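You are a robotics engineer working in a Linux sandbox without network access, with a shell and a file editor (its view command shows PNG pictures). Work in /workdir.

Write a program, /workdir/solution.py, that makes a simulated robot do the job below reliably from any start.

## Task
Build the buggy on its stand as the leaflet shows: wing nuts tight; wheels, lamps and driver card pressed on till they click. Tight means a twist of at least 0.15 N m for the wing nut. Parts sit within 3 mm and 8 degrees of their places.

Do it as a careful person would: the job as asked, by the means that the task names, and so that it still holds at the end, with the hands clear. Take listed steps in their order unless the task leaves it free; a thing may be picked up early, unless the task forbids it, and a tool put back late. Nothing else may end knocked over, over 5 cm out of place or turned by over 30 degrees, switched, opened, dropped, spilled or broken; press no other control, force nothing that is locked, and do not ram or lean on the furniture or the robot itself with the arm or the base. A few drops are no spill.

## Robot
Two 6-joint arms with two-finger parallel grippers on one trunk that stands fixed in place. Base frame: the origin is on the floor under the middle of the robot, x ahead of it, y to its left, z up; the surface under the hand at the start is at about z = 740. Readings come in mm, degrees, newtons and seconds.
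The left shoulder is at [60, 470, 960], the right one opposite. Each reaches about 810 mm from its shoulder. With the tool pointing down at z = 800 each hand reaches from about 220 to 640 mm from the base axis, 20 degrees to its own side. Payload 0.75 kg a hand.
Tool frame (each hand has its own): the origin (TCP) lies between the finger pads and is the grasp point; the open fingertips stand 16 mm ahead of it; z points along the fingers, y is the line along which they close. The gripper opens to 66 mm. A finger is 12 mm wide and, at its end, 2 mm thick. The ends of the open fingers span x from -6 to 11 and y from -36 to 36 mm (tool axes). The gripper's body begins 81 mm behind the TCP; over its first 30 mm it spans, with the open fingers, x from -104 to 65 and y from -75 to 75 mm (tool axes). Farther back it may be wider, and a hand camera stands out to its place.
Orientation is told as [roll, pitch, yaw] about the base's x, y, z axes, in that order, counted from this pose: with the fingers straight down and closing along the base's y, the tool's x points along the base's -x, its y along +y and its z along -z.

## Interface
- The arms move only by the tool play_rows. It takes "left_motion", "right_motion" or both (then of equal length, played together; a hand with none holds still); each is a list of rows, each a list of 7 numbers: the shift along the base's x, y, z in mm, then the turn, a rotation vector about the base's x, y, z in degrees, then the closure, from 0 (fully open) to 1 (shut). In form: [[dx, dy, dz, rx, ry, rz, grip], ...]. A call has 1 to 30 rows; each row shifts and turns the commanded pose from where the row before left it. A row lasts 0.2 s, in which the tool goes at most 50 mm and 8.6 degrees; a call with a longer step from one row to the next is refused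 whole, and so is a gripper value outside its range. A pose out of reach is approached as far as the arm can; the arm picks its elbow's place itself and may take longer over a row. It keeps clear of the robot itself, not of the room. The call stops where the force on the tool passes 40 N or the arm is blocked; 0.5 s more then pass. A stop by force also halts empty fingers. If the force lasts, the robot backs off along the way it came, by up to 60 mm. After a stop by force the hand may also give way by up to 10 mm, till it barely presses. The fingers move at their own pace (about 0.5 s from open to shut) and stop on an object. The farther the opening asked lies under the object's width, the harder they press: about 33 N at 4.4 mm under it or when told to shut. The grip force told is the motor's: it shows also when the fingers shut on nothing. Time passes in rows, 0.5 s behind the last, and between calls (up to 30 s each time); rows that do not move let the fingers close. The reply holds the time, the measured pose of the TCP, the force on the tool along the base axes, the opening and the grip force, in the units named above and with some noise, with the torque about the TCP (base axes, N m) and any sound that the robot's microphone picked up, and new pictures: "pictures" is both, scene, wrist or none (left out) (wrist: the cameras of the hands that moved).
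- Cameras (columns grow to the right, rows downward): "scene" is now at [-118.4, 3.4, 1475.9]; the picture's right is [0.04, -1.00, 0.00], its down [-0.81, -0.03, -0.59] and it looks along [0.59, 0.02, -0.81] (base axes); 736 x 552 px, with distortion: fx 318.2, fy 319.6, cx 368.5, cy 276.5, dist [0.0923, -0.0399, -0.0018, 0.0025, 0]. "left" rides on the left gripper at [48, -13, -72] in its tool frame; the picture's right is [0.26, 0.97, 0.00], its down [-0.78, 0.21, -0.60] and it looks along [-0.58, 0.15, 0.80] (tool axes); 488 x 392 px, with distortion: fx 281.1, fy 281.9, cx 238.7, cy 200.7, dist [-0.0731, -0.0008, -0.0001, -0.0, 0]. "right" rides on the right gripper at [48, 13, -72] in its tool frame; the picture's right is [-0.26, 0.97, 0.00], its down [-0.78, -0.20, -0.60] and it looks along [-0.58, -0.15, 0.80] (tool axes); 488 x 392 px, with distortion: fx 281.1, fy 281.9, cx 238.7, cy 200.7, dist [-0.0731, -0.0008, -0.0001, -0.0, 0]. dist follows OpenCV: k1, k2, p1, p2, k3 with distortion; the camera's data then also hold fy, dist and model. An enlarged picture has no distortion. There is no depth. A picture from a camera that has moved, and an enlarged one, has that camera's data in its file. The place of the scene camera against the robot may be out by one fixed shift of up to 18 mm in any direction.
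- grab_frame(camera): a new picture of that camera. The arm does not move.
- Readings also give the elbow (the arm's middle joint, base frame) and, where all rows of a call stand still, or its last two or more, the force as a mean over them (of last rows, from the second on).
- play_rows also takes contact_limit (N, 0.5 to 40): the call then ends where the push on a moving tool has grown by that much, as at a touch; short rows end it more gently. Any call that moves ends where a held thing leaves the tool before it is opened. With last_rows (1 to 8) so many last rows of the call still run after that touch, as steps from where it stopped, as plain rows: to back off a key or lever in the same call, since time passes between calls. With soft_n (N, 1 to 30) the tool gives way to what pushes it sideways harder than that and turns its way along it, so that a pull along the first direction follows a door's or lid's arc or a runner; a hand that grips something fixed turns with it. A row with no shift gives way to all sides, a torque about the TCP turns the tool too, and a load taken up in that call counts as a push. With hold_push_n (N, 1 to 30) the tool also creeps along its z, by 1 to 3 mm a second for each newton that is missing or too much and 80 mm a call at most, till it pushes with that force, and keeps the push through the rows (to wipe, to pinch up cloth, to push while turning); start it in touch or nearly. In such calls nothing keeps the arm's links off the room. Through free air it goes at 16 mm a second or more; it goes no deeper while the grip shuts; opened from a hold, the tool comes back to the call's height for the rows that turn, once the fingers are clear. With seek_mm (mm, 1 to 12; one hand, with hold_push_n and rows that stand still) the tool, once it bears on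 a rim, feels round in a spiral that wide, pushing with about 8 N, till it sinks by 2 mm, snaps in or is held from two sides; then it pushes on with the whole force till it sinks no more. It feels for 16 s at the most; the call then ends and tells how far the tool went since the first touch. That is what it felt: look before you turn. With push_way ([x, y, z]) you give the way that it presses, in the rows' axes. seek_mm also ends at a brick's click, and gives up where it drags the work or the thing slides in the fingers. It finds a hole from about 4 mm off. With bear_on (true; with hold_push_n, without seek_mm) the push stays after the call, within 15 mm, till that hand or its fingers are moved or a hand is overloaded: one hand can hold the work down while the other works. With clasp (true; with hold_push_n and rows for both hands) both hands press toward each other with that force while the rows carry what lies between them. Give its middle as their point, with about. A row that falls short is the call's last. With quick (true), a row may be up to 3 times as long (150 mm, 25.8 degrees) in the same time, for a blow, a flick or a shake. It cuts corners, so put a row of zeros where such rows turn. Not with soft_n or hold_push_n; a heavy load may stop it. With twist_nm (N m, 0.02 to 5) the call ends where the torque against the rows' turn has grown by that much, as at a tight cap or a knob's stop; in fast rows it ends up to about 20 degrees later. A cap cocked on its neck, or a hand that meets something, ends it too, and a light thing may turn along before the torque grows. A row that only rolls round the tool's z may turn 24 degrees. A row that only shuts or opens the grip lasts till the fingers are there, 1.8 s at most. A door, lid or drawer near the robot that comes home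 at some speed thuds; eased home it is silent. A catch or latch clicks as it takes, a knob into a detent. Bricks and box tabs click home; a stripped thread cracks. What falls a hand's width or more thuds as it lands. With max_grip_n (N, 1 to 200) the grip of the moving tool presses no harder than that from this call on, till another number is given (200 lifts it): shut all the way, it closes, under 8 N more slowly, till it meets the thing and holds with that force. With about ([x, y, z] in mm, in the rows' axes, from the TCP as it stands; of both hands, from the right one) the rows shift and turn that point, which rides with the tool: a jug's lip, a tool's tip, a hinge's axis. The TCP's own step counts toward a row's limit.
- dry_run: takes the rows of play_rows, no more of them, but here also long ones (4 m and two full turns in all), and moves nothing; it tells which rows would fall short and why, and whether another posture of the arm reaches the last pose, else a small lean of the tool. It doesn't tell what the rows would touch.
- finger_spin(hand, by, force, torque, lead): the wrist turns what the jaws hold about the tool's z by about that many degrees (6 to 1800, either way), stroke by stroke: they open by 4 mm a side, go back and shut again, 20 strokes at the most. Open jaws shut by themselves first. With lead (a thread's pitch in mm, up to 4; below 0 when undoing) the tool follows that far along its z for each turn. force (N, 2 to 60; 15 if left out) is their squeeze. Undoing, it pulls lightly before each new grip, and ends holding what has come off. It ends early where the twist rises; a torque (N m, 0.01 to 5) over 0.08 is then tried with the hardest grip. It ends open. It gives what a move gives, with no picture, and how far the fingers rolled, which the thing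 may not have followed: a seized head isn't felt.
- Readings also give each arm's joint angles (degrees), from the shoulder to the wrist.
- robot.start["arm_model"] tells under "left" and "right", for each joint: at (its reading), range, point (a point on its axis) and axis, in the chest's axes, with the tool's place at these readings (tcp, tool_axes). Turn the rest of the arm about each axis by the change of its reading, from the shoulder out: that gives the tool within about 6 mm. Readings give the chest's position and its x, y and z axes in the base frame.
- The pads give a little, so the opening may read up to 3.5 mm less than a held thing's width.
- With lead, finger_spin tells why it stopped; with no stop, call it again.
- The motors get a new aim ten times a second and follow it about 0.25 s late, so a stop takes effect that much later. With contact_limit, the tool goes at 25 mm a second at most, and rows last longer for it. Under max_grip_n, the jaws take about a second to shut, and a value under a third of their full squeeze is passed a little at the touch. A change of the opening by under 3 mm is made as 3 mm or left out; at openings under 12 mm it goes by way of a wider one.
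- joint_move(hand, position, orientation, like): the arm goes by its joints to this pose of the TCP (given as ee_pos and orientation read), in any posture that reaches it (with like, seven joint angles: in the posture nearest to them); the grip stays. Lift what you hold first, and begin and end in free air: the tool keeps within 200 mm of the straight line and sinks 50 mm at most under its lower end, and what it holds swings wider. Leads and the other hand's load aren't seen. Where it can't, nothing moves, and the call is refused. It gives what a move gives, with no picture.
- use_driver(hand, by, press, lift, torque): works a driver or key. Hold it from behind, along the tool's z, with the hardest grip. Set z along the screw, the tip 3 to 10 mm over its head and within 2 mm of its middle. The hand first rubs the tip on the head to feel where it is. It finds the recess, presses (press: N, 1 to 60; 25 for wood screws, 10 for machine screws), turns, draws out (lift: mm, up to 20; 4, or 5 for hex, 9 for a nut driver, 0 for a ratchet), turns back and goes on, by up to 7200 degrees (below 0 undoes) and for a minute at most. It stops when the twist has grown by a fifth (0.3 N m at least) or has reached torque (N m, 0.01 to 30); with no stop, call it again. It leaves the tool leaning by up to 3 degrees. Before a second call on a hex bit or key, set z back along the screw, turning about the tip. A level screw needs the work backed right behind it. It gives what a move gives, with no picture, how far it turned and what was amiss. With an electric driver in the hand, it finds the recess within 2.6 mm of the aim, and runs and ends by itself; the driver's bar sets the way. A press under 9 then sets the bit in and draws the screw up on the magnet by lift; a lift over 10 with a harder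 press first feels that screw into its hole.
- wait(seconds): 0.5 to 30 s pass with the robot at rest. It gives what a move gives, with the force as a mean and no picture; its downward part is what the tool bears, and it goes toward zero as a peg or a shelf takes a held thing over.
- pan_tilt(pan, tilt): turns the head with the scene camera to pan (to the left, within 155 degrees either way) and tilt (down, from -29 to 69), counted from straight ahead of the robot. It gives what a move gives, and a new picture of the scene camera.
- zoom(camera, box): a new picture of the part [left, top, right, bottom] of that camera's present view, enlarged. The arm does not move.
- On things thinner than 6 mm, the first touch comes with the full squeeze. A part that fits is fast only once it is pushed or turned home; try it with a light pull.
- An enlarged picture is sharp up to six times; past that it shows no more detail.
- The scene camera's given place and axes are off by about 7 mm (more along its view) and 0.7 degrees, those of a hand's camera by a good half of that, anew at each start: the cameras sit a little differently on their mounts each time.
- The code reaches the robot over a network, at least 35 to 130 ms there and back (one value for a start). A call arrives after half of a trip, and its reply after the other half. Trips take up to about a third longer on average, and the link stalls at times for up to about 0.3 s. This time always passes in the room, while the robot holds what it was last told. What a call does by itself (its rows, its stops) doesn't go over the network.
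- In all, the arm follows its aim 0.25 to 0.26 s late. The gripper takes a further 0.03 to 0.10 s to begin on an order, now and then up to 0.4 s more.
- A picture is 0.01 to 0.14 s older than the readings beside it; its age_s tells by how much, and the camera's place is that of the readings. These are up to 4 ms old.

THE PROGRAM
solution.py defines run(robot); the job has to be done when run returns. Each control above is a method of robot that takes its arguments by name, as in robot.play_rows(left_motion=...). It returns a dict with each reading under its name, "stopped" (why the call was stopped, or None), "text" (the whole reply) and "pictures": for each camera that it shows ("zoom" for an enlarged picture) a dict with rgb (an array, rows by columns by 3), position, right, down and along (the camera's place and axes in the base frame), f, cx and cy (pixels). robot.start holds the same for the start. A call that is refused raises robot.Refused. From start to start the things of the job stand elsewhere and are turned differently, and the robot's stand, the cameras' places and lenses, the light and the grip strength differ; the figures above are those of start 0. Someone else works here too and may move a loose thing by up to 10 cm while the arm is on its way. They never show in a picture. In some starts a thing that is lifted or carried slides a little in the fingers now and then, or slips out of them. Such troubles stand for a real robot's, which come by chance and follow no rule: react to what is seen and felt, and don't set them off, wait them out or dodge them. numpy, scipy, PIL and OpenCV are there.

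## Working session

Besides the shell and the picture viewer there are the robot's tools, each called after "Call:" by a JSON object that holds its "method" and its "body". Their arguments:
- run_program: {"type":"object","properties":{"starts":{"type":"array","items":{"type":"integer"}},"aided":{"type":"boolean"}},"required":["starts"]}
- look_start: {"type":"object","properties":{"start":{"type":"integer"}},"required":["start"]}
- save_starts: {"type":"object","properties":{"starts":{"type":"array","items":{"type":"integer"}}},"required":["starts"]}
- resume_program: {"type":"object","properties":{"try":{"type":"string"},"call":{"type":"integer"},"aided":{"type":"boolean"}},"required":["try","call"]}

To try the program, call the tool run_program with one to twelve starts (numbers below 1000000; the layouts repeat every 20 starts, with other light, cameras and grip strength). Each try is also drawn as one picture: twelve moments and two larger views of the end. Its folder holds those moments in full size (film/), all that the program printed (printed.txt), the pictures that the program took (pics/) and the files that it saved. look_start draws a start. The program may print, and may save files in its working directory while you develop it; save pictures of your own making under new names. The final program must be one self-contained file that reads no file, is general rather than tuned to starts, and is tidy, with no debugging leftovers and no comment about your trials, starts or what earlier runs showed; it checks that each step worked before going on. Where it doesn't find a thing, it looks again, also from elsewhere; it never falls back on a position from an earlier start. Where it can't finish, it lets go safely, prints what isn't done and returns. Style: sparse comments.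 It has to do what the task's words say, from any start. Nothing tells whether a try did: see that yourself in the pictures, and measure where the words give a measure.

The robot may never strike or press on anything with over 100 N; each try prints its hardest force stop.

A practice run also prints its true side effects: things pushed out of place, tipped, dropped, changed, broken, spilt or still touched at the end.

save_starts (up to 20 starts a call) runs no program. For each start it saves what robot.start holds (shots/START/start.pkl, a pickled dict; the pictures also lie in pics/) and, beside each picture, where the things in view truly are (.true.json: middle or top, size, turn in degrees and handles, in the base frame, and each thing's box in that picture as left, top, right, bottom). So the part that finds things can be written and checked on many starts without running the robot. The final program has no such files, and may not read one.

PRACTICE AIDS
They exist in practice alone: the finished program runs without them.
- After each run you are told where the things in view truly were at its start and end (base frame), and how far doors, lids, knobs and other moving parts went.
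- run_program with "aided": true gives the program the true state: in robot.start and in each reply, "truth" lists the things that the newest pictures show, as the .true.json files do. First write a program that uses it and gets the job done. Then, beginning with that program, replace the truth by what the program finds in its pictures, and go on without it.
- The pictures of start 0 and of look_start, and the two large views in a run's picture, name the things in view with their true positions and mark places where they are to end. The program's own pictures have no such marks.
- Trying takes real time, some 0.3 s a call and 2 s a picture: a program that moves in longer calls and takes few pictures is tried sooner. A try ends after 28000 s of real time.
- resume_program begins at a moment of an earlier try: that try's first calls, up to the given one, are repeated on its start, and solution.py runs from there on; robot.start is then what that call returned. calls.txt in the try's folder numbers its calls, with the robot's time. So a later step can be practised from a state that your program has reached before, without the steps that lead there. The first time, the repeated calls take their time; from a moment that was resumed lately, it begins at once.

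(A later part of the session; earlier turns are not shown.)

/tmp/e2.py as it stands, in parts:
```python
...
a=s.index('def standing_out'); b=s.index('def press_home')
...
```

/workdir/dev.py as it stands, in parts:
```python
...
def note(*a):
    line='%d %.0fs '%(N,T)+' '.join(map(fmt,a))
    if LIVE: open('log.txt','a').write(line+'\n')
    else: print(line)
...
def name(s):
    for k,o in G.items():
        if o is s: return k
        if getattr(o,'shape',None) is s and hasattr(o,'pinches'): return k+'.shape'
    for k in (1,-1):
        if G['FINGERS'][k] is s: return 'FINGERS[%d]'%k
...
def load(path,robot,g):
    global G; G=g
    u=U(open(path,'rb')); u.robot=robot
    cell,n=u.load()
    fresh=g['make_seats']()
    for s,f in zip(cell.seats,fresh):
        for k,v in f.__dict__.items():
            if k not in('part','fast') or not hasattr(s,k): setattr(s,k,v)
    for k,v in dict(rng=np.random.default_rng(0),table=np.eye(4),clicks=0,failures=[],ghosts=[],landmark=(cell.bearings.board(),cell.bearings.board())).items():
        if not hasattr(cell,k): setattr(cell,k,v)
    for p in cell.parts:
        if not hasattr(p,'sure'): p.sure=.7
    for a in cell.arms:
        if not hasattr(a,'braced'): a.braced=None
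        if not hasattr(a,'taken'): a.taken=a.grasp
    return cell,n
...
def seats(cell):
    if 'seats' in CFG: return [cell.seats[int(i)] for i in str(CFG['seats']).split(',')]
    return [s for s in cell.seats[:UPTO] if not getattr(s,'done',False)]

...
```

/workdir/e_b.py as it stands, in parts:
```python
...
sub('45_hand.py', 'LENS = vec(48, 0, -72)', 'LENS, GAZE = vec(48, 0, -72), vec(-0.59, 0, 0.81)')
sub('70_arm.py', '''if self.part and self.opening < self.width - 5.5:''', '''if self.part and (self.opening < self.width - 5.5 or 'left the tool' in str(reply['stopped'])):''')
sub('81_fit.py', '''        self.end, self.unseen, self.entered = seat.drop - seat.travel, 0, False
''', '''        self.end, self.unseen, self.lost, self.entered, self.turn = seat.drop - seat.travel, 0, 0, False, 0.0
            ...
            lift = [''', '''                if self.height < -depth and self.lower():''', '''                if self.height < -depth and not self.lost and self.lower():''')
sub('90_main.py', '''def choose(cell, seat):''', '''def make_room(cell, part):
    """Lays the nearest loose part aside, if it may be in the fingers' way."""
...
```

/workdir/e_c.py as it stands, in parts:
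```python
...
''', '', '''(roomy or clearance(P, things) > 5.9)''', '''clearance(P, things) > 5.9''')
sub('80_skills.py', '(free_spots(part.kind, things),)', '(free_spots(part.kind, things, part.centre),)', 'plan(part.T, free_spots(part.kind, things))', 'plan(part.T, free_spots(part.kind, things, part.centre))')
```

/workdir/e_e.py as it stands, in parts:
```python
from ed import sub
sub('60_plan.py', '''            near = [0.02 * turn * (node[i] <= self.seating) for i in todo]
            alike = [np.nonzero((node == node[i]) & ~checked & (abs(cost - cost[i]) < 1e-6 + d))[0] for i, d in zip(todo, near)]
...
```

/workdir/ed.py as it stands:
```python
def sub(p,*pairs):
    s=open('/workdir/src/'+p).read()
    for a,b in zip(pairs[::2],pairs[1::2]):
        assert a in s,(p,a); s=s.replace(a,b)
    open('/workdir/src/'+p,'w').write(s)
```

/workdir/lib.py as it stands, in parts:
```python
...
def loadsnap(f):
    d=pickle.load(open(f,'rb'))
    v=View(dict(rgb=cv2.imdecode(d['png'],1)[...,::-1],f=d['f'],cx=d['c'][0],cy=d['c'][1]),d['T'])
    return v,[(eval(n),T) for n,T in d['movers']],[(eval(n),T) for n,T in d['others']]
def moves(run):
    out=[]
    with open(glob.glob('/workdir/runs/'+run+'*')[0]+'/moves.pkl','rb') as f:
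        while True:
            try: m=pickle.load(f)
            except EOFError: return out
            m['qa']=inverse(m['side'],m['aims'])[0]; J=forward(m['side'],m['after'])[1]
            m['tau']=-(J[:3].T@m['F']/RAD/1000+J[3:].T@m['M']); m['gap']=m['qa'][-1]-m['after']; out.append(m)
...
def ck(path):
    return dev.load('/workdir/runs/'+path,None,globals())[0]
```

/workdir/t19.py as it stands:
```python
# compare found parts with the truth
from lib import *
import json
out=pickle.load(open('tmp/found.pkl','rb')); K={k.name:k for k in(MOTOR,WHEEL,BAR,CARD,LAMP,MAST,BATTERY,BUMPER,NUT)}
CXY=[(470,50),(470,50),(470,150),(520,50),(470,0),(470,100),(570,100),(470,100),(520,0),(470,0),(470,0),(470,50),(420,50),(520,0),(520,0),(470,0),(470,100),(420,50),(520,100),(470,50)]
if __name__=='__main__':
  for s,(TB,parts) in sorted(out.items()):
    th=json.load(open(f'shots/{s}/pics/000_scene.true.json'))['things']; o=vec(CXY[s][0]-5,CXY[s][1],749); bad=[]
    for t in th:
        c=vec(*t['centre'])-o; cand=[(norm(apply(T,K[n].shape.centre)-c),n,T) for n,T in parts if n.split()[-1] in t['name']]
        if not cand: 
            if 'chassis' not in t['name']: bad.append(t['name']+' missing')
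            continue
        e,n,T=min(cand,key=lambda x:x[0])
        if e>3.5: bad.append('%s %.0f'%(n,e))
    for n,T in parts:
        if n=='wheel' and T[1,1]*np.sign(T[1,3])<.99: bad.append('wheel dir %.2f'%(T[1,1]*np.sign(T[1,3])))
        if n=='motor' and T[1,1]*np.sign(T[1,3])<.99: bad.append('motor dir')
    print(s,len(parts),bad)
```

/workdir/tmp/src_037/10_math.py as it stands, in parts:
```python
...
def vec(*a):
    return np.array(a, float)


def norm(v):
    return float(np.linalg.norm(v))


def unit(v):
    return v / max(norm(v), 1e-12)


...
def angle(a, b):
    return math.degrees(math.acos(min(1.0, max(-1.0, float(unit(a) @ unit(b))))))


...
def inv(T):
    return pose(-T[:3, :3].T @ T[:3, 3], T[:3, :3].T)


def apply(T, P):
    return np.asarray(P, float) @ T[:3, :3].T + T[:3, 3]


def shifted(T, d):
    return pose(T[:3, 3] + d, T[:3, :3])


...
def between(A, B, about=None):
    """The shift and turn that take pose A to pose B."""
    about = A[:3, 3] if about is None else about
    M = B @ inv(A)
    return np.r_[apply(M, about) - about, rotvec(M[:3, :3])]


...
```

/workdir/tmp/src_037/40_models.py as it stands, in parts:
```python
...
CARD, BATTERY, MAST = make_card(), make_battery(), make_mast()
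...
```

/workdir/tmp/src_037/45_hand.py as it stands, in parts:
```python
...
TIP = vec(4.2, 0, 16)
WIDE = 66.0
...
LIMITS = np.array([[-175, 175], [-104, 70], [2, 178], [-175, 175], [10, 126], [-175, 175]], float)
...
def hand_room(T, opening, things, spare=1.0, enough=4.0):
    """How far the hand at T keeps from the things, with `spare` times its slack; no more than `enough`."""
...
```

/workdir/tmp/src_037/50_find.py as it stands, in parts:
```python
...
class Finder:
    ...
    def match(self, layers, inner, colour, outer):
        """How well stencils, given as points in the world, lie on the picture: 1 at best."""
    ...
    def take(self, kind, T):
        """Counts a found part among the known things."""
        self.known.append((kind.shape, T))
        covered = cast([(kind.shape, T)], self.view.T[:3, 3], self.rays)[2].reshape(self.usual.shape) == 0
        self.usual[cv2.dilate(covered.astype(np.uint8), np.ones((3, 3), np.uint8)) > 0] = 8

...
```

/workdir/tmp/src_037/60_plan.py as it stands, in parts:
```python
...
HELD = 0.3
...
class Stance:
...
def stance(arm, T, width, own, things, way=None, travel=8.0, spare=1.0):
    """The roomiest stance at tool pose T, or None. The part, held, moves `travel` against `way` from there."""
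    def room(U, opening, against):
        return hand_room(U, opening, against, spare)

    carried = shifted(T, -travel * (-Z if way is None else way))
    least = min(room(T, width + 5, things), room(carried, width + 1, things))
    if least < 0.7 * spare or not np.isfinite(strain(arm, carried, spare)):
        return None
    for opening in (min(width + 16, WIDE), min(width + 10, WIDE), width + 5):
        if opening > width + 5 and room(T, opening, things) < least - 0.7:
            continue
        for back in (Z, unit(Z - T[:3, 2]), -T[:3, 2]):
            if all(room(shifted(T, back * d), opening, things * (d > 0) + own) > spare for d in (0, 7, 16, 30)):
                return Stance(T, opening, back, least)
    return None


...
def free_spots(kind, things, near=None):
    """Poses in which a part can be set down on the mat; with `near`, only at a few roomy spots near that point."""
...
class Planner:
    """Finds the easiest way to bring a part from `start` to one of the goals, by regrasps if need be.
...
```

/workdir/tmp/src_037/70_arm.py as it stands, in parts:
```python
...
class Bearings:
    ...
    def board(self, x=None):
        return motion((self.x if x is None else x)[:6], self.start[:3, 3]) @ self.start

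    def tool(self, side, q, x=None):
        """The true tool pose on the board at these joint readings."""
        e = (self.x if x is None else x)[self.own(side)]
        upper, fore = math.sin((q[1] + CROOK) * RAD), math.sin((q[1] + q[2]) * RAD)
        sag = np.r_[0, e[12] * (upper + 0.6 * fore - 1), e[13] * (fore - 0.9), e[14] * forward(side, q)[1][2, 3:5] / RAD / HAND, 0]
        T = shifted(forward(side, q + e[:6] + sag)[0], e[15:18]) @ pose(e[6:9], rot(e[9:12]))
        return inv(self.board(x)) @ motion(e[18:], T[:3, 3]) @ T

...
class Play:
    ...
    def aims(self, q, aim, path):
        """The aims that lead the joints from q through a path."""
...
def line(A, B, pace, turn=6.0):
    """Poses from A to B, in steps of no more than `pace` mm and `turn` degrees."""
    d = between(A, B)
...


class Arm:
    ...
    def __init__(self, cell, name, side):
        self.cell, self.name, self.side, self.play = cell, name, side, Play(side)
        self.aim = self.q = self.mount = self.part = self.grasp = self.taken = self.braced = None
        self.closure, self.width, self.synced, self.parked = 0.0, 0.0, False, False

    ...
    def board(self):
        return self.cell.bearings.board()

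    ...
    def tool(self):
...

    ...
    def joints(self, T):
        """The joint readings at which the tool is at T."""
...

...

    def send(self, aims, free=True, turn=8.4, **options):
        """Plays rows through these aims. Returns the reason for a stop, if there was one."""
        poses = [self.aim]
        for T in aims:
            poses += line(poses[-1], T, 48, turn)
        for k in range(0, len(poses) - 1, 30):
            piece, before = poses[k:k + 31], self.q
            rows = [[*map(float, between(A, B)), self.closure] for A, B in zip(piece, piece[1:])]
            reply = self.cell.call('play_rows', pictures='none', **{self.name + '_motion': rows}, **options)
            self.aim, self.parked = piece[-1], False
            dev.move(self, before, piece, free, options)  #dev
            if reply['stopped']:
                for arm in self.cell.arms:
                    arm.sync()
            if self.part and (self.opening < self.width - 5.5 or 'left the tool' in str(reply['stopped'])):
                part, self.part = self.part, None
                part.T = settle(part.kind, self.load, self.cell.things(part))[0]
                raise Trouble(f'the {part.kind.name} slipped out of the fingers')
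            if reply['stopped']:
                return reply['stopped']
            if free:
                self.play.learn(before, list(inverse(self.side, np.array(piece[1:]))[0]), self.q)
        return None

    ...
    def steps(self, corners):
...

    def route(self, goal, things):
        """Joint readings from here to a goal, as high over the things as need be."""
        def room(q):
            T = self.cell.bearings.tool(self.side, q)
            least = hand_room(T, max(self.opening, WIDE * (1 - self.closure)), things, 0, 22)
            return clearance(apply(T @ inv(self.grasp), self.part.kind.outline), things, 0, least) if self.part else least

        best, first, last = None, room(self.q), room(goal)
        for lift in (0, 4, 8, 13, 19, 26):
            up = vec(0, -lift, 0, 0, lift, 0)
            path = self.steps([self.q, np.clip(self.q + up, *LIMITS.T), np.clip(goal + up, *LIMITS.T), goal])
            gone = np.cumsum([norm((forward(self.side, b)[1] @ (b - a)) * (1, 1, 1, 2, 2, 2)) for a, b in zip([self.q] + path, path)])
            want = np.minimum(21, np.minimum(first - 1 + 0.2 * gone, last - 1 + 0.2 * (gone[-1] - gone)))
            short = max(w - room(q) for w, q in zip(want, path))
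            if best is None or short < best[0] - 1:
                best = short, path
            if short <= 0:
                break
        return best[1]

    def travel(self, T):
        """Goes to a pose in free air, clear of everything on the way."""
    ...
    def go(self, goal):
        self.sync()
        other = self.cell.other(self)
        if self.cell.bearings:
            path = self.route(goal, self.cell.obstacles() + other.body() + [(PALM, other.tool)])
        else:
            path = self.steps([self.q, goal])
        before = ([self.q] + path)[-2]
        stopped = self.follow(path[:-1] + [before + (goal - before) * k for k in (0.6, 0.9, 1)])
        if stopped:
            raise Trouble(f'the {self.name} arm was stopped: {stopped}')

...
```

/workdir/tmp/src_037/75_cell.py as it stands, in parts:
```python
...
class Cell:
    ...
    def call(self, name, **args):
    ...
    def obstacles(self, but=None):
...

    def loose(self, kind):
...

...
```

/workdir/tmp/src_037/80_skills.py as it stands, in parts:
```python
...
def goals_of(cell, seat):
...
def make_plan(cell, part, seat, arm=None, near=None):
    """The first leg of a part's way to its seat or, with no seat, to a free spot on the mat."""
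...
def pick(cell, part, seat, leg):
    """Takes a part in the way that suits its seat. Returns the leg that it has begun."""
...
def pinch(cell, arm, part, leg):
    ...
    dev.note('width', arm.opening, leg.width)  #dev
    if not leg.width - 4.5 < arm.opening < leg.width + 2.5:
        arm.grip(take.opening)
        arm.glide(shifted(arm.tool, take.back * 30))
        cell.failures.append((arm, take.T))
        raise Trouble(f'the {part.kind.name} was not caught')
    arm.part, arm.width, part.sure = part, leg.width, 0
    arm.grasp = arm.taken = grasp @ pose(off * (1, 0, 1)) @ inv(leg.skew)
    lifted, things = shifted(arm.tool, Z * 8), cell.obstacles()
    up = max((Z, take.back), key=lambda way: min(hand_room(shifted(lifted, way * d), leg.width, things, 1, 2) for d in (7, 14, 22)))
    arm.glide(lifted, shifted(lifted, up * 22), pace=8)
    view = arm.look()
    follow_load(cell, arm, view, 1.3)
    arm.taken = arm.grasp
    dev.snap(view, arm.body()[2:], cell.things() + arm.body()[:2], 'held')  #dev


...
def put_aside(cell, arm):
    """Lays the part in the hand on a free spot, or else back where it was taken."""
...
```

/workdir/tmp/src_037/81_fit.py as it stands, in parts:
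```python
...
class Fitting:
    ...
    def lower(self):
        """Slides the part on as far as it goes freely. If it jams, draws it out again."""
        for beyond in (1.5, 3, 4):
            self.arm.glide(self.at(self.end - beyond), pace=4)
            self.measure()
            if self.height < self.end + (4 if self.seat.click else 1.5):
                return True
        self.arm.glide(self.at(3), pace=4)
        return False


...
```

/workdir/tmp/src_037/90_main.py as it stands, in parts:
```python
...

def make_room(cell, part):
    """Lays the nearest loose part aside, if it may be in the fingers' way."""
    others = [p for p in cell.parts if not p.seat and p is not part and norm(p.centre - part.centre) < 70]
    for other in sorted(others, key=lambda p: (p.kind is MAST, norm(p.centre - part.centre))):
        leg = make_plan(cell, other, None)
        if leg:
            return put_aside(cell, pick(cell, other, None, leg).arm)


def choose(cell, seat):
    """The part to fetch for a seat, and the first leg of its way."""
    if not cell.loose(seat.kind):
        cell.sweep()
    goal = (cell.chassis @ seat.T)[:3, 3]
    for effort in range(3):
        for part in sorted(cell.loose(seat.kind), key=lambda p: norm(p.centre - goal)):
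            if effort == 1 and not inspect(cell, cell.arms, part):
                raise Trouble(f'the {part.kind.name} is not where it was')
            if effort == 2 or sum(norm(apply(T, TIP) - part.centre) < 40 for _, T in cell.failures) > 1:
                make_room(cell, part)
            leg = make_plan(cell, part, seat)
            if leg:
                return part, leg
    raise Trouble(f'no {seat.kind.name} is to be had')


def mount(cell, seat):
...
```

View /workdir/tmp/a.png

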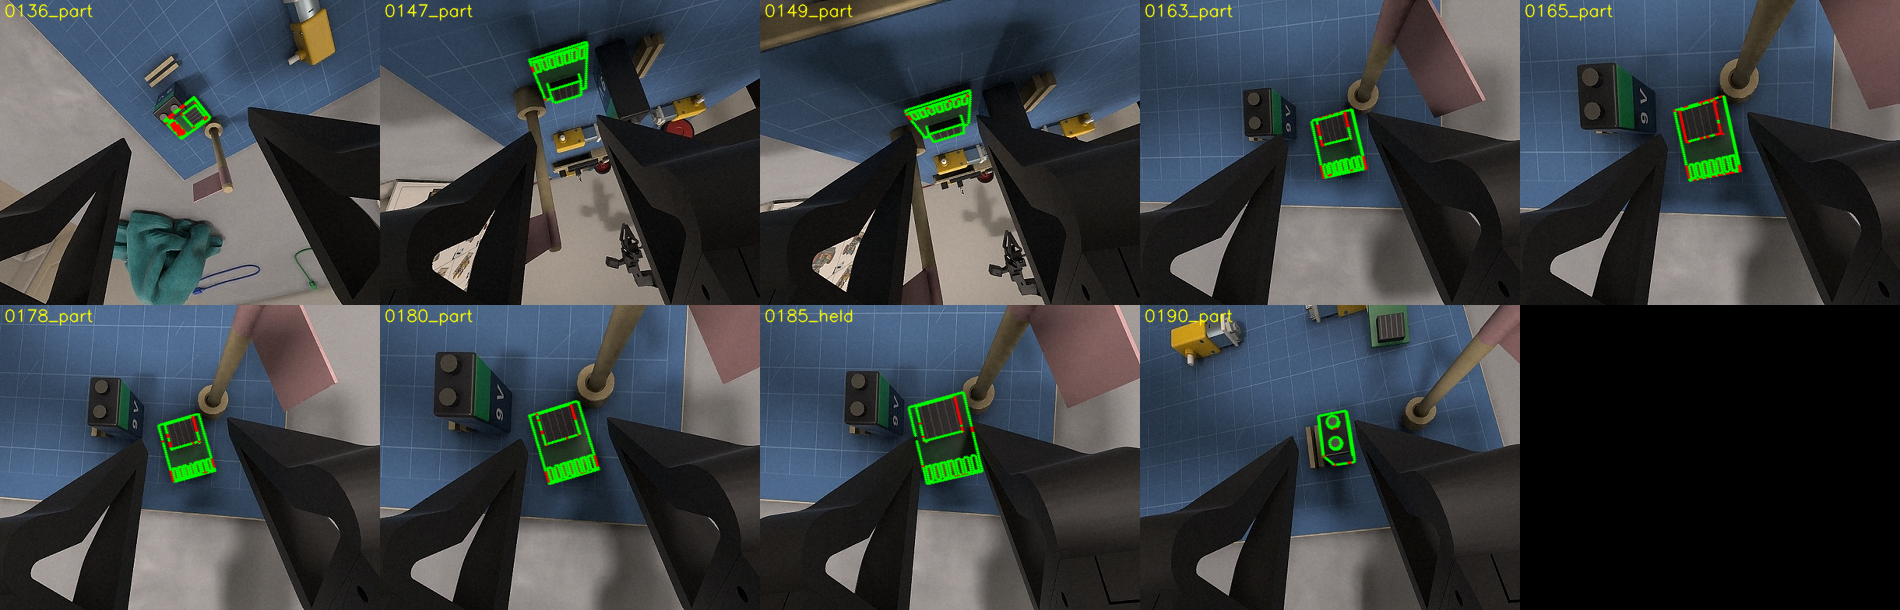

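```bash
cd /workdir && grep -H -E "TROUBLE|trouble in" runs/03[4-7]_*/log.txt | sed 's/runs.//; s/.log.txt//' | cut -c1-130; echo; grep -H -A14 "leg driver card" runs/03[3-7]_*/log.txt | grep -E "leg driver|width|load" | sed 's/runs.//; s/.log.txt//' | cut -c1-130 | awk '/leg/{n=0} n++<3'; cat t56.py t63.py
```

```text
034_start11:502 863s TROUBLE the wheel was not caught
034_start11:521 901s TROUBLE the wheel was not caught
034_start11:542 956s TROUBLE the wheel was not caught
034_start11:555 1011s TROUBLE the wheel is not where it was
034_start14:420 808s TROUBLE the rear wing nut is not seen on its stud
034_start14:598 1038s TROUBLE the rear wing nut is not seen on its stud
034_start14:611 1076s TROUBLE the rear wing nut is not seen on its stud
034_start14:622 1105s TROUBLE the rear wing nut is not seen on its stud
034_start14:634 1122s TROUBLE the stand was not held
034_start14:652 1157s TROUBLE the stand was not held
034_start6:720 1153s TROUBLE the bumper was not caught
034_start6:737 1185s TROUBLE the bumper was not caught
034_start6:856 1362s TROUBLE the driver card was not caught
034_start6:871 1388s TROUBLE the driver card was not caught
034_start6:900 1437s TROUBLE the driver card is not where it was
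034_start6:917 1464s TROUBLE the driver card was not caught
034_start9:565 889s trouble in insert the rear left wheel does not go in
034_start9:566 890s TROUBLE the rear left wheel does not go in
034_start9:641 1005s TROUBLE there is no way to take the wheel
034_start9:663 1051s TROUBLE the wheel was not caught
034_start9:719 1128s TROUBLE the rear right wheel is not in its seat
034_start9:730 1167s TROUBLE the right arm was stopped: stopped in row 5 (right hand): the force on the tool passed its limit at 4
035_start29:309 470s TROUBLE the fingers do not get round the rear wing nut
035_start29:364 578s TROUBLE the rear wing nut is not seen on its stud
035_start31:631 889s TROUBLE the front wing nut is not seen on its stud
035_start31:643 918s TROUBLE the front wing nut is not in its seat
035_start31:658 980s TROUBLE the wing nut is not where it was
035_start31:674 1038s TROUBLE there is no way to take the wing nut
035_start31:715 1097s TROUBLE the rear left wheel is not in its seat
035_start31:724 1120s TROUBLE the wheel is not where it was
035_start31:733 1142s TROUBLE the wheel is not where it was
035_start31:782 1234s TROUBLE the rear left wheel is not in its seat
035_start34:297 532s TROUBLE the rear wing nut is not seen on its stud
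035_start34:329 584s TROUBLE the rear wing nut is not seen on its stud
035_start34:380 676s TROUBLE the rear wing nut is not seen on its stud
035_start34:384 682s TROUBLE the right arm was stopped: stopped in row 4 (right hand): the held thing left the tool; the commanded
035_start34:388 689s TROUBLE the wing nut is not where it was
035_start34:409 758s TROUBLE there is no way to take the wing nut
035_start34:428 807s TROUBLE there is no way to take the wing nut
035_start34:446 851s TROUBLE the wing nut is not where it was
035_start34:461 869s TROUBLE the stand was not held
035_start34:485 906s TROUBLE the stand was not held
036_start21:865 1266s trouble in insert the battery does not go in
036_start21:866 1268s TROUBLE the battery does not go in
036_start33:919 1364s TROUBLE there is no way to take hold of the stand
036_start33:925 1373s TROUBLE there is no way to take hold of the stand
036_start38:805 1337s TROUBLE the driver card was not caught
036_start38:904 1513s TROUBLE the flag mast is not where it was
036_start38:974 1734s TROUBLE the flag mast is not in its seat
036_start38:983 1750s TROUBLE the flag mast is not where it was
036_start38:1014 1819s TROUBLE no flag mast is to be had
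036_start38:1014 1819s TROUBLE there is no way to take hold of the stand
036_start38:1019 1827s TROUBLE there is no way to take hold of the stand
037_start58:47 104s TROUBLE not all parts are found
037_start58:140 297s TROUBLE the right arm was stopped: stopped in row 3 (right hand): the force on the tool passed its limit at 4
037_start58:155 332s TROUBLE the driver card slipped out of the fingers
037_start58:170 362s TROUBLE the driver card was not caught
037_start58:188 402s TROUBLE the driver card slipped out of the fingers

034_start6:846 1344s leg driver card right 11.26 False lean 1.11 open 46.20 [0.0 0.0 1.0]
034_start6-854 1359s width 18.70 30.20
034_start6:862 1368s leg driver card right 11.29 False lean 8.66 open 46.20 [0.0 0.0 1.0]
034_start6-869 1385s width 24.00 30.20
034_start6:877 1396s leg driver card right 11.58 False lean 1.35 open 46.20 [0.0 0.0 1.0]
034_start6-887 1413s width 28.80 30.20
034_start6-889 1414s load [0.3 -0.4 0.2 -0.3 -0.8 -0.1] 0.47 262.19
034_start6:895 1422s leg driver card left 7.00 True lean 37.17 open 46.20 [0.0 0.0 1.0]
034_start6:905 1444s leg driver card right 11.29 False lean 7.61 open 35.20 [0.0 0.0 1.0]
034_start6-915 1461s width 21.60 30.20
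035_start27:878 1230s leg driver card right 14.59 False lean 5.68 open 46 [0.0 0.0 1.0]
035_start27-885 1243s width 28.90 30
035_start27-887 1244s load [1.0 -0.2 -0.4 0.7 -0.6 0.1] 0.85 244.68 1.11
035_start27:893 1254s leg driver card left 7.22 True lean 37.59 open 46 [0.0 0.0 1.0]
035_start27-900 1268s width 28.90 30
035_start27-902 1269s load [-0.1 0.1 -0.3 0.0 0.5 -0.2] 0.87 180.99 0.40
035_start29:845 1243s leg driver card right 9.17 True lean 40.22 open 46 [0.0 0.0 1.0]
035_start29-855 1264s width 28.80 30
035_start29-857 1266s load [-0.2 -0.1 0.2 0.2 0.3 0.2] 0.80 202.89 0.30
036_start21:751 1141s leg driver card right 8.85 True lean 37.75 open 46 [0.0 0.0 1.0]
036_start21-759 1157s width 28.80 30
036_start21-761 1158s load [-0.7 -0.2 0.5 0.5 0.0 0.1] 0.85 184.61 0.93
036_start26:846 1268s leg driver card right 13.50 False lean 2.04 open 46 [0.0 0.0 1.0]
036_start26-855 1292s width 28.80 30
036_start26-857 1293s load [-0.0 -0.1 0.3 0.2 -1.6 0.3] 0.79 283.33 0.60
036_start26:863 1303s leg driver card left 6.99 True lean 36.51 open 46 [0.0 0.0 1.0]
036_start26-871 1318s width 28.80 30
036_start26-873 1320s load [-0.7 0.1 -0.2 -0.2 0.4 -0.4] 0.89 183.29 0.78
036_start33:843 1259s leg driver card right 13.03 True lean 38.44 open 46 [0.0 0.0 1.0]
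036_start33-850 1284s width 28.90 30
036_start33-852 1285s load [-1.4 0.2 2.4 -2.1 0.4 1.6] 0.76 174.23 2.88
036_start38:786 1275s leg driver card right 36.18 False lean 40.93 open 46 [-0.1 -0.3 0.9]
036_start38:789 1295s leg driver card right 20.25 False lean 41.24 open 40 [0.0 0.0 1.0]
036_start38:792 1310s leg driver card right 20.62 False lean 36.52 open 46 [-0.0 -0.3 0.9]
036_start38-803 1335s width 44.20 30
036_start38:811 1344s leg driver card right 24.38 False lean 31.20 open 35 [0.1 -0.3 1.0]
036_start38-820 1376s width 28.60 30
036_start38-822 1377s load [-0.8 0.2 2.2 2.0 -1.6 -4.0] 0.86 160.41 2.73
036_start38:828 1388s leg driver card left 7.18 True lean 37.45 open 46 [0.0 0.0 1.0]
036_start38-838 1406s width 28.90 30
036_start38-840 1408s load [-1.0 0.1 0.6 0.0 -0.0 0.2] 0.86 209.22 1.14
037_start22:61 111s leg driver card right 14.15 False lean 6.02 open 46 [0.0 0.0 1.0]
037_start22-69 125s width 28.90 30
037_start22-71 127s load [-0.3 -0.1 -0.1 0.0 0.1 0.1] 0.88 264.67 0.37
037_start22:77 138s leg driver card left 6.46 True lean 36.73 open 46 [0.0 0.0 1.0]
037_start22-85 153s width 28.90 30
037_start22-87 154s load [-0.1 0.1 -0.0 -0.1 -0.3 0.0] 0.89 194.37 0.18
037_start24:98 178s leg driver card right 10.36 True lean 36.84 open 46 [0.0 0.0 1.0]
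037_start24-107 196s width 28.80 30
037_start24-109 197s load [-2.9 -0.0 2.9 -0.0 0.1 1.3] 0.81 190.70 4.08
037_start28:79 138s leg driver card right 14.30 False lean 1.24 open 46 [0.0 0.0 1.0]
037_start28-88 152s width 28.90 30
037_start28-90 154s load [0.2 -0.1 -0.4 -0.4 -0.5 0.3] 0.89 290.79 0.51
037_start28:96 163s leg driver card right 6.90 True lean 37.94 open 46 [0.0 0.0 1.0]
037_start28-109 179s width 28.90 30
037_start28-111 181s load [-0.5 -0.2 0.2 -0.0 0.0 0.6] 0.80 224.71 0.58
037_start58:136 279s leg driver card right 31.88 False lean 45.82 open 35 [0.0 0.0 1.0]
037_start58:145 303s leg driver card right 31.88 False lean 45.82 open 35 [0.1 -0.4 0.9]
037_start58-152 328s width 28.80 30
037_start58:161 339s leg driver card right 15.43 False lean 35.34 open 46 [0.0 0.0 1.0]
037_start58-168 360s width 24.50 30
037_start58:176 368s leg driver card right 23.78 False lean 38.61 open 46 [0.0 0.0 1.0]
037_start58-183 395s width 28.50 30
037_start58-185 397s load [0.8 -0.3 1.2 3.0 2.5 0.4] 0.80 219.72 1.91
from lib import *
ms=moves(sys.argv[1]); a,b=int(sys.argv[2]),int(sys.argv[3])
for m in ms:
    if a<=m['n']<=b:
        d=between(forward(m['side'],m['before'])[0],forward(m['side'],m['after'])[0])
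        print(m['n'],len(m['aims'])-1,'q',m['after'].round(1),'dq',(m['after']-m['before']).round(1),'daim',(m['qa'][-1]-m['qa'][0]).round(1),'gap',m['gap'].round(1),'dp',d[:3].round(1),'F',m['F'].round(0))
from lib import *
import time
cell=ck('036_start38/ck_786.pkl')
card,bat,mast=[cell.loose(k)[0] for k in (CARD,BATTERY,MAST)]
v,m,o=loadsnap('runs/036_start38/dbg/0816_part.pkl'); card.T=m[0][1]
for s,T in o:
    if s is BATTERY.shape: bat.T=T
    if s is MAST.shape: mast.T=T
for p in (card,bat,mast): print(p.kind.name,p.centre,p.T[:3,2],p.T[:3,0])
def plan(part,seat,without=()):
    things=[t for t in cell.obstacles(part) if not any(t[0] is w.kind.shape for w in without)]
    ends=(goals_of(cell,seat),seat.way,seat.travel-seat.drop) if seat else (free_spots(part.kind,things,part.centre),)
    for spare in(1,HELD):
        t=time.time(); leg=Planner(part.kind,cell.arms,things,spare=spare).plan(part.T,*ends)
        print(part.kind.name,seat and 'seat',[w.kind.name for w in without],spare,'%.0fs'%(time.time()-t),leg and (leg.arm.name,'%.1f'%leg.cost,' '.join('%s%.1f'%i[:2] for i in leg.info[0]),'room',round(leg.take.room,1),leg.take.back,'lean',round(angle(leg.take.T[:3,2],-Z)),leg.take.opening),flush=True)
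        if leg: break
if __name__=='__main__':
  plan(card,cell.seats[15]); plan(card,cell.seats[15],[bat]); plan(card,cell.seats[15],[mast]); plan(bat,None); plan(bat,cell.seats[16])
```

```bash
cd /workdir && cat > t70.py <<'E'
from lib import *
cell=ck('037_start58/ck_133.pkl'); arm=cell.arms[1]
card=cell.loose(CARD)[0]
for m in moves('037_start58'):
    if 136<m['n']<=138:
        print(m['n'],m['before'],m['after'],m['F'],m['M'])
        for q in m['qa']:
            q=q-m['lead']; T=cell.bearings.tool(-1,q)
            th=cell.obstacles(card)
            r=[hand_room(T,50,[t],0,30) for t in th]; i=int(np.argmin(r))
            print('  ',q,apply(T,TIP),round(r[i],1),dev.name(th[i][0]))
E
./r t70.py
```

```text
137 [30.52 31.27 79.48 -0.53 68.1  51.71] [   8.45   42.26   77.34   47.95   73.61 -110.63] [-8.3 -5.  15.9] [-0.09 -0.2   0.02]
   [30.83 31.88 78.9  -0.81 68.27 52.05] [  53.39 -332.98  113.95] 30.0 BOARD
   [30.83 26.87 78.9  -0.81 72.07 52.05] [  47.13 -336.2   156.46] 30.0 BOARD
   [30.42 23.08 79.21 -0.46 75.77 51.49] [  37.12 -343.85  186.36] 30.0 BOARD
   [30.29 19.31 79.43 -0.46 79.57 51.49] [  24.91 -351.35  215.55] 30.0 BOARD
   [30.25 15.55 79.59 -0.46 83.37 51.49] [  10.95 -358.95  244.06] 30.0 BOARD
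   [30.25 11.8  79.7  -0.46 87.17 51.49] [  -4.59 -367.04  271.68] 30.0 BOARD
   [29.26 14.03 79.17  1.81 87.24 43.8 ] [  -1.84 -364.59  258.46] 30.0 BOARD
   [28.27 14.81 78.7   4.08 87.31 36.1 ] [  -0.2  -362.86  255.74] 30.0 BOARD
   [27.28 15.59 78.6   6.35 87.38 28.4 ] [   0.3  -361.81  251.52] 30.0 BOARD
   [26.29 16.36 78.5   8.63 87.45 20.71] [   1.02 -360.77  247.58] 30.0 BOARD
   [25.3  17.14 78.4  10.9  87.52 13.01] [   1.98 -359.75  243.91] 30.0 BOARD
   [24.31 17.92 78.3  13.17 87.59  5.31] [   3.18 -358.74  240.52] 30.0 BOARD
   [23.31 18.69 78.2  15.44 87.65 -2.39] [   4.64 -357.76  237.39] 30.0 BOARD
   [ 22.32  19.47  78.1   17.72  87.72 -10.08] [   6.36 -356.81  234.52] 30.0 BOARD
   [ 21.33  20.25  78.    19.99  87.79 -17.78] [   8.35 -355.91  231.9 ] 30.0 BOARD
   [ 20.34  21.02  77.9   22.26  87.86 -25.48] [  10.61 -355.06  229.54] 30.0 BOARD
   [ 19.35  21.8   77.8   24.53  87.93 -33.17] [  13.16 -354.28  227.44] 30.0 BOARD
   [ 18.36  22.58  77.7   26.8   88.   -40.87] [  15.99 -353.59  225.58] 30.0 BOARD
   [ 17.37  23.35  77.6   29.08  88.07 -48.57] [  19.1  -352.99  223.98] 30.0 BOARD
   [ 16.38  24.13  77.5   31.35  88.14 -56.27] [  22.51 -352.51  222.62] 30.0 BOARD
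   [ 15.39  24.91  77.4   33.62  88.21 -63.96] [  26.19 -352.18  221.52] 30.0 BOARD
   [ 14.4   25.69  77.3   35.89  88.28 -71.66] [  30.17 -352.    220.66] 30.0 BOARD
   [ 13.4   26.46  77.2   38.16  88.35 -79.36] [  34.42 -352.01  220.05] 30.0 BOARD
   [ 12.41  27.24  77.1   40.44  88.42 -87.05] [  38.96 -352.23  219.69] 30.0 BOARD
   [ 11.42  28.02  77.01  42.71  88.49 -94.75] [  43.76 -352.69  219.56] 30.0 BOARD
   [  10.43   28.8    76.91   44.98   88.56 -102.45] [  48.84 -353.41  219.68] 30.0 BOARD
   [   9.44   29.58   76.81   47.25   88.63 -110.15] [  54.16 -354.43  220.03] 30.0 BOARD
   [   9.44   33.35   76.81   47.25   84.68 -110.15] [  67.38 -353.39  185.59] 30.0 BOARD
   [   9.44   37.14   76.81   47.25   80.88 -110.15] [  77.69 -353.43  150.  ] 30.0 BOARD
   [   9.44   40.92   76.9    47.25   77.08 -110.15] [  85.12 -354.52  113.37] 5.8 MAST.shape
   [   9.44   44.7    76.97   47.25   73.28 -110.15] [  89.94 -356.64   76.06] -0.5 MAST.shape
138 [   8.45   42.26   77.34   47.95   73.61 -110.63] [   8.39   43.17   76.48   49.26   72.25 -111.21] [3.3 0.9 1.7] [-0.13 -0.12 -0.04]
   [   9.34   44.54   76.97   47.29   73.3  -110.18] [  90.74 -357.32   77.5 ] -0.5 MAST.shape
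   [   9.34   46.81   77.04   47.29   71.02 -110.18] [  92.25 -359.09   54.78] 4.0 MAST.shape
   [   9.34   47.94   77.11   47.29   69.88 -110.18] [  92.46 -360.14   43.29] 2.7 BATTERY.shape
   [   9.34   48.31   77.17   47.29   69.5  -110.18] [  92.24 -360.54   39.31] 1.9 BATTERY.shape
```

```bash
cd /workdir && cat > t63.py <<'E'
from lib import *
import time
cell=ck('037_start58/ck_133.pkl')
card,bat,mast=[cell.loose(k)[0] for k in (CARD,BATTERY,MAST)]
v,m,o=loadsnap('runs/037_start58/dbg/0149_part.pkl'); card.T=m[0][1]
for p in (card,bat,mast): print(p.kind.name,p.centre,p.T[:3,2],p.T[:3,0])
print(cell.bearings.board()[:3,3])
def plan(part,seat,without=()):
    things=[t for t in cell.obstacles(part) if not any(t[0] is w.kind.shape for w in without)]
    ends=(goals_of(cell,seat),seat.way,seat.travel-seat.drop) if seat else (free_spots(part.kind,things,part.centre),)
    for spare in(1,HELD):
        t=time.time(); leg=Planner(part.kind,cell.arms,things,spare=spare).plan(part.T,*ends)
        print(part.kind.name,seat and 'seat',[w.kind.name for w in without],spare,'%.0fs'%(time.time()-t),leg and (leg.arm.name,'%.1f'%leg.cost,' '.join('%s%.1f'%i[:2] for i in leg.info[0]),'room',round(leg.take.room,1),leg.take.back,'lean',round(angle(leg.take.T[:3,2],-Z)),leg.take.opening,inv(part.T)@leg.take.T[:,2],apply(inv(part.T)@leg.take.T,TIP),between(np.eye(4),leg.skew)[3:]),flush=True)
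        if leg: break
if __name__=='__main__':
  plan(card,cell.seats[15]); plan(card,cell.seats[15],[bat]); plan(card,cell.seats[15],[mast]); plan(card,cell.seats[15],[mast,bat]); plan(bat,None); plan(bat,cell.seats[16])
E
./r t63.py; cat t23.py
```

```text
driver card [  91.05 -359.47    6.08] [-0.06  1.    0.  ] [ 0.  0. -1.]
battery [  53.75 -357.31   23.84] [ 0. -0.  1.] [ 1.    0.05 -0.  ]
flag mast [ 116.84 -355.02   52.26] [-0.02  0.01  1.  ] [-0.03 -1.    0.  ]
[410.77 109.43 742.72]
driver card seat [] 1 8s ('right', '33.2', 'r12.4 r10.6 l8.3 l1.8', 'room', 0.7, array([0., 0., 1.]), 'lean', 46, np.int64(35), array([0.7 , 0.14, 0.7 , 0.  ]), array([-0.97, -0.29, 23.03]), array([-8., -0., -0.]))
driver card seat ['battery'] 1 5s ('right', '20.7', 'r6.6 r4.1 l8.3 l1.8', 'room', 3.8, array([0., 0., 1.]), 'lean', 39, np.int64(46), array([ 0.78, -0.27,  0.56,  0.  ]), array([-2.71,  1.15, 22.07]), array([-16.,  -0.,  12.]))
driver card seat ['flag mast'] 1 6s ('right', '23.0', 'r8.8 r4.1 l8.3 l1.8', 'room', 1.0, array([0., 0., 1.]), 'lean', 40, np.int64(35), array([0.76, 0.28, 0.59, 0.  ]), array([-2.64, -1.15, 21.97]), array([16., -0.,  0.]))
driver card seat ['flag mast', 'battery'] 1 1s ('right', '16.0', 'r1.8 r4.1 l8.3 l1.8', 'room', 2.0, array([0., 0., 1.]), 'lean', 38, np.int64(35), array([ 0.79, -0.  ,  0.61,  0.  ]), array([ 0.56, -0.  , 24.43]), array([0., 0., 0.]))
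battery None [] 1 0s ('right', '0.0', 'r0.0 r0.0', 'room', 3.9, array([0., 0., 1.]), 'lean', 0, np.float64(33.4), array([ 0., -0., -1.,  0.]), array([-0., -0., 23.]), array([0., 0., 0.]))
battery seat [] 1 0s ('right', '3.7', 'r0.4 r3.3', 'room', 4.0, array([0., 0., 1.]), 'lean', 45, np.float64(33.4), array([ 0.  ,  0.71, -0.71,  0.  ]), array([-0.  ,  0.71, 23.29]), array([0., 0., 0.]))
from lib import *
from t19 import CXY,K
import sys,time
class FA:
    def __init__(s,name,side,B): s.name,s.side,s.board=name,side,B
out=pickle.load(open('tmp/found.pkl','rb'))
for a in sys.argv[1:]:
    s,*sl=map(int,a.split(':')); sl=vec(*(sl+[0,0])[:2],0)
    B=pose(vec(CXY[s][0]-5,CXY[s][1],749)-sl); arms=[FA('left',1,B),FA('right',-1,B)]
    base=[(BOARD,np.eye(4))]
    parts=[[K[n],settle(K[n],T,base)[0] if n in('bumper','lamp') else T] for n,T in out[s][1]]; done=[]; line=[]; t0=time.time()
    for p in parts:
        if p[0] is WHEEL and p[1][1,1]*p[1][1,3]<0: p[1]=pose(p[1][:3,3],about_z(180)@p[1][:3,:3])
        if (abs(apply(p[1],p[0].shape.centre)[:2])>MAT).any(): p[1]=settle(p[0],shifted(p[1],sl),base)[0]
    for seat in make_seats():
        c=[p for p in parts if p[0] is seat.kind]; goal=ON_STAND@seat.T
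        if not c: done.append((seat.kind.shape,goal)); line.append('?'); continue
        p=min(c,key=lambda p:norm(p[1][:3,3]-goal[:3,3])); parts=[x for x in parts if x is not p]
        things=[(BOARD,np.eye(4)),(CHASSIS,ON_STAND),(TABLE_TOP,pose(sl)),(ROOM,pose(sl)),(TRUNK,inv(B))]+done+[(k.shape,T) for k,T in parts]
        goals=[shifted(goal,Z*seat.drop)@pose(R=R) for R in turns(Z,15,180 if seat.kind is NUT else 1)]
        t=time.time()
        for spare in(1,HELD):
            leg=Planner(seat.kind,arms,things,spare=spare).plan(p[1],goals,seat.way,seat.travel-seat.drop)
            if leg: break
        nm=''.join(w[0] for w in seat.name.split()[:-1])+seat.name.split()[-1][:3]
        if leg is None: line.append(nm+':NONE')
        else:
            info,places,G=leg.info; e=info[-1][2]; T=places[int(e[0])]@G[int(e[2])%len(G)]; sk=int(info[0][2][4])
            if leg.cost>6 or spare<1: line.append('%s:%s%.0f/%.0f°'%(nm,''.join(i[0] for i in info[::2]),leg.cost,angle(T[:3,2],-Z))+('s%.1f'%-(T[2,:3]@unit(TIP-LENS)) if -(T[2,:3]@unit(TIP-LENS))<.55 else '')+('p%.1f'%-(leg.take.T[2,:3]@unit(TIP-LENS)) if -(leg.take.T[2,:3]@unit(TIP-LENS))<.4 else '')+('[%.0fs]'%(time.time()-t) if time.time()-t>5 else '')+('!'*(spare<1))+(str(Planner.SKEWS[sk]) if sk else ''))
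        done.append((seat.kind.shape,goal))
    print(a,B[:2,3].astype(int),'%.0fs'%(time.time()-t0),' '.join(line),flush=True)
```

```bash
cd /workdir && cat > t71.py <<'E'
import glob,re,numpy as np
for f in sorted(glob.glob('runs/03[3-7]_*/log.txt')):
    out=[]
    for l in open(f):
        m=re.match(r'(\d+) \S+ part (.*) \[(.*)\] (\S+) (\S+) (\S+)',l)
        if m:
            d=np.array(m[3].split(),float)
            if np.linalg.norm(d[:2])>20 and float(m[4])>.6: out.append('%s:%s %.0f'%(m[1],m[2],np.linalg.norm(d[:2])))
        m=re.match(r'(\d+) \S+ load \[(.*)\] (\S+) (\S+) (\S+)',l)
        if m and float(m[5])>4.5 and float(m[3])>.7: out.append('%s:slid%.0f'%(m[1],float(m[5])))
    print(f[5:-8],' '.join(dict.fromkeys(out))[:230])
E
./r t71.py; cat runs/037_start58/printed.txt | tail -5
```

```text
033_start0 
033_start11 445:wing nut 55 749:wheel 97
033_start17 
033_start9 337:wing nut 27 371:wing nut 120
034_start11 509:wheel 28 530:wheel 28
034_start14 
034_start6 
034_start9 
035_start27 776:slid5 794:slid5 847:lamp 75
035_start29 
035_start31 
035_start34 403:wing nut 140 406:wing nut 66 442:wing nut 91
036_start21 676:slid8 899:slid5
036_start26 824:slid5
036_start33 852:slid7
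036_start38 
037_start22 
037_start24 109:slid6
037_start28 
037_start58 
trouble: the right arm was stopped: stopped in row 3 (right hand): the force on the tool passed its limit at 40 N (the readings are from after the stop); the commanded pose is now the measured one
trouble: the driver card slipped out of the fingers
trouble: the driver card was not caught
trouble: the driver card slipped out of the fingers
given up: ['driver card'] sim 501 real 932
```

```bash
cd /workdir && cat > e_f.py <<'E'
from ed import sub
sub('70_arm.py',
"""self.closure, self.width, self.synced, self.parked = 0.0, 0.0, False, False""",
"""self.closure, self.told, self.width, self.synced, self.parked = 0.0, 0.0, 0.0, False, False""",
'''    def send(self, aims, free=True, turn=8.4, **options):
        """Plays rows through these aims. Returns the reason for a stop, if there was one."""
        poses = [self.aim]
        for T in aims:
            poses += line(poses[-1], T, 48, turn)
        for k in range(0, len(poses) - 1, 30):
            piece, before = poses[k:k + 31], self.q
            rows = [[*map(float, between(A, B)), self.closure] for A, B in zip(piece, piece[1:])]
            reply = self.cell.call('play_rows', pictures='none', **{self.name + '_motion': rows}, **options)
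            self.aim, self.parked = piece[-1], False
''','''    def send(self, aims, free=True, turn=8.4, wait=0, **options):
        """Plays rows through these aims; the fingers stay as they are for `wait` rows. Returns the reason for a stop."""
        poses = [self.aim]
        for T in aims:
            poses += line(poses[-1], T, 48, turn)
        for k in range(0, len(poses) - 1, 30):
            piece, before = poses[k:k + 31], self.q
            rows = [[*map(float, between(A, B)), self.told if i < wait else self.closure]
                    for i, (A, B) in enumerate(zip(piece, piece[1:]), k)]
            reply = self.cell.call('play_rows', pictures='none', **{self.name + '_motion': rows}, **options)
            self.aim, self.told, self.parked = piece[-1], rows[-1][6], False
''',
'''        best, first, last = None, room(self.q), room(goal)
        for lift in (0, 4, 8, 13, 19, 26):
            up = vec(0, -lift, 0, 0, lift, 0)
            path = self.steps([self.q, np.clip(self.q + up, *LIMITS.T), np.clip(goal + up, *LIMITS.T), goal])
''','''        def raised(q, lift):
            return np.clip(q + vec(0, -lift, 0, 0, lift, 0), *LIMITS.T)

        def way_out(q, here):
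            """Where lifting the arm would graze something, the hand first backs off in a straight line."""
            T, found = self.cell.bearings.tool(self.side, q), []
            for way in (None, Z, unit(Z - T[:3, 2]), -T[:3, 2]):
                out = [] if way is None else [np.clip(self.joints(shifted(T, way * d)), *LIMITS.T) for d in (20, 40, 60, 80)]
                found.append((min(map(room, out + [raised((out or [q])[-1], lift) for lift in (2, 4, 6, 9, 12)])), out))
                if found[-1][0] > min(here - 1, 6):
                    break
            return [q] + max(found, key=lambda f: f[0])[1]

        best, first, last = None, room(self.q), room(goal)
        leave, come = [self.q], [goal]
        for lift in (0, 4, 8, 13, 19, 26):
            if lift == 4:
                leave, come = way_out(self.q, first), way_out(goal, last)[::-1]
            path = self.steps(leave + [raised(leave[-1], lift), raised(come[0], lift)] + come)
''',
'''            if short <= 0:
                break
        return best[1]
''','''            if short <= 0:
                break
        if best[0] > 5 or len(leave + come) > 2: dev.note('route', best[0], first, last, len(leave), len(come), lift)  #dev
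        return best[1]
''',
'''for k in (0.6, 0.9, 1)])
''','''for k in (0.6, 0.9, 1)], wait=len(path) // 2)
''')
sub('60_plan.py',
'''    for opening in (min(width + 16, WIDE), min(width + 10, WIDE), width + 5):
''','''    backs = [Z, unit(Z - T[:3, 2]), -T[:3, 2]]
    if any(apply(U, shape.points)[:, 2].max() > apply(T, TIP)[2] + 35 for shape, U in own):
        backs.reverse()
    for opening in (min(width + 16, WIDE), min(width + 10, WIDE), width + 5):
''',
'''        for back in (Z, unit(Z - T[:3, 2]), -T[:3, 2]):
            if all(room(shifted(T, back * d), opening, things * (d > 0) + own) > spare for d in (0, 7, 16, 30)):
''','''        for back in backs:
            if all(room(shifted(T, back * d), opening, things * (d > 0) + own) > spare for d in (0, 7, 16, 30, 55)):
''')
sub('81_fit.py',
'''        for beyond in (1.5, 3, 4):
''','''        for beyond, short in ((1.5, 1.5), (3, 2), (4, 2.5)):
''',
'''(4 if self.seat.click else 1.5)''','''(4 if self.seat.click else short)''')
sub('90_main.py',
'''def make_room(cell, part):
    """Lays the nearest loose part aside, if it may be in the fingers' way."""
    others = [p for p in cell.parts if not p.seat and p is not part and norm(p.centre - part.centre) < 70]
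    for other in sorted(others, key=lambda p: (p.kind is MAST, norm(p.centre - part.centre))):
        leg = make_plan(cell, other, None)
        if leg:
            return put_aside(cell, pick(cell, other, None, leg).arm)
''','''def make_room(cell, part, take=None):
    """Lays a loose part aside that is next to this one, or that crowds the fingers at `take`. Returns whether it did."""
    others = [p for p in cell.parts if not p.seat and p is not part and norm(p.centre - part.centre) < 70]
    if take:
        others = [p for p in others if p.kind is not MAST and hand_room(take.T, take.opening, [(p.kind.shape, p.T)]) < 2]
    for other in sorted(others, key=lambda p: (p.kind is MAST, norm(p.centre - part.centre))):
        leg = make_plan(cell, other, None)
        if leg and (not take or leg.take.cost < take.cost):
            put_aside(cell, pick(cell, other, None, leg).arm)
            return True
    return False
''',
'''            leg = make_plan(cell, part, seat)
            if leg:
                return part, leg
''','''            leg = make_plan(cell, part, seat)
            if leg and make_room(cell, part, leg.take):
                leg = make_plan(cell, part, seat)
            if leg:
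                return part, leg
''')
E
PYTHONPATH=. python e_f.py && python - <<'E'
s=open('/workdir/dev.py').read()
s=s.replace("        if not hasattr(a,'taken')","        if not hasattr(a,'told'): a.told=a.closure\n        if not hasattr(a,'taken')")
open('/workdir/dev.py','w').write(s)
E
cat > t70.py <<'E'
from lib import *
import time
cell=ck('037_start58/ck_133.pkl'); arm=cell.arms[1]
card=cell.loose(CARD)[0]
v,m,o=loadsnap('runs/037_start58/dbg/0149_part.pkl'); card.T=m[0][1]
leg=make_plan(cell,card,cell.seats[15]); take=leg.take; print(leg.cost,take.room,take.back,[(p.kind.name,hand_room(take.T,take.opening,[(p.kind.shape,p.T)])) for p in cell.parts if p.kind in(BATTERY,MAST)])
arm.closure=1-take.opening/WIDE; arm.opening=take.opening
arm.q=vec(30.52,31.27,79.48,-0.53,68.1,51.71)
t=time.time(); path=arm.route(arm.joints(shifted(take.T,take.back*28+Z*8)),cell.obstacles()); print(time.time()-t,len(path))
for q in path[-9:]:
    T=cell.bearings.tool(-1,q); th=cell.obstacles(card)
    r=[hand_room(T,take.opening,[t],0,30) for t in th]; i=int(np.argmin(r))
    print('  ',q,apply(T,TIP),round(r[i],1),dev.name(th[i][0]))
E
./r t70.py
```

```text
33.17072221628275 0.7155478548367875 [ 0.1  -0.37  0.92] [('flag mast', 4.0), ('battery', 0.7155478548367875)]
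0 0s route 7.24 22.00 4.72 1 5 26
0.20873165130615234 25
   [  9.17  35.52  75.42  36.61  80.82 -80.83] [  78.86 -385.31  145.18] 30.0 BOARD
   [  7.83  36.04  75.16  38.94  81.36 -89.12] [  83.43 -388.83  147.4 ] 30.0 BOARD
   [  6.5   36.55  74.91  41.26  81.91 -97.4 ] [  88.24 -392.61  149.92] 30.0 BOARD
   [   5.16   37.07   74.65   43.58   82.45 -105.69] [  93.27 -396.68  152.75] 30.0 BOARD
   [   5.16   41.07   74.65   43.58   78.45 -105.69] [ 101.69 -397.97  114.65] 19.5 MAST.shape
   [   6.01   42.55   75.74   44.24   76.09 -107.02] [  99.75 -390.48   96.21] 12.0 MAST.shape
   [   6.87   44.19   76.54   44.98   73.83 -108.32] [  97.81 -382.99   77.76] 4.4 MAST.shape
   [   7.73   45.99   77.07   45.79   71.68 -109.58] [  95.87 -375.5    59.32] 4.2 MAST.shape
   [   8.6    47.94   77.31   46.66   69.66 -110.8 ] [  93.93 -368.01   40.88] 4.7 MAST.shape
```

```bash
cd /workdir && PYTHONPATH=. python - <<'E'
from ed import sub
sub('80_skills.py',"""shifted(arm.tool, Z * 8), cell.obstacles()""","""shifted(arm.tool, Z * (18 if part.kind is MAST else 8)), cell.obstacles()""")
E
(./r t23.py 0 2:40 11 12 > tmp/p1.txt 2>&1 &) ; ./r t23.py 14:60 17 3:60 6:140 ; sleep 5; cat tmp/p1.txt
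```

```text
14:60 [455   0] 11s rwnut:ll10/60° fwnut:ll9/60° llam:rl12/52° rlam:rl12/52° dcar:rl15/52°
17 [415  50] 8s rwnut:lr10/60° fwnut:lr10/60° llam:ll14/52° rlam:rl20/45° dcar:r9/52°
3:60 [455  50] 6s fwnut:lr9/60° llam:lr12/52° rlam:rl15/52° dcar:rl15/52°
6:140 [425 100] 8s bum:l10/22°(-16, 0) llam:rl12/52° rlam:r8/52° dcar:rl15/52°
0 [465  50] 8s rrmot:rl7/38° llam:rl12/52° rlam:r7/52° dcar:r9/52°
2:40 [425 150] 7s rrmot:rl6/22° rwnut:ll10/60° llam:r9/52° rlam:r7/52° dcar:rl15/52° fmas:NONE
11 [465  50] 6s rwnut:ll10/60° fwnut:lr9/60° bum:l9/34°(-8, 0) llam:rr12/52° rlam:rl16/52° dcar:r14/52°s0.2
12 [415  50] 9s fwnut:ll10/60° llam:rl17/52° rlam:r8/45°s0.3 dcar:r8/52°
```

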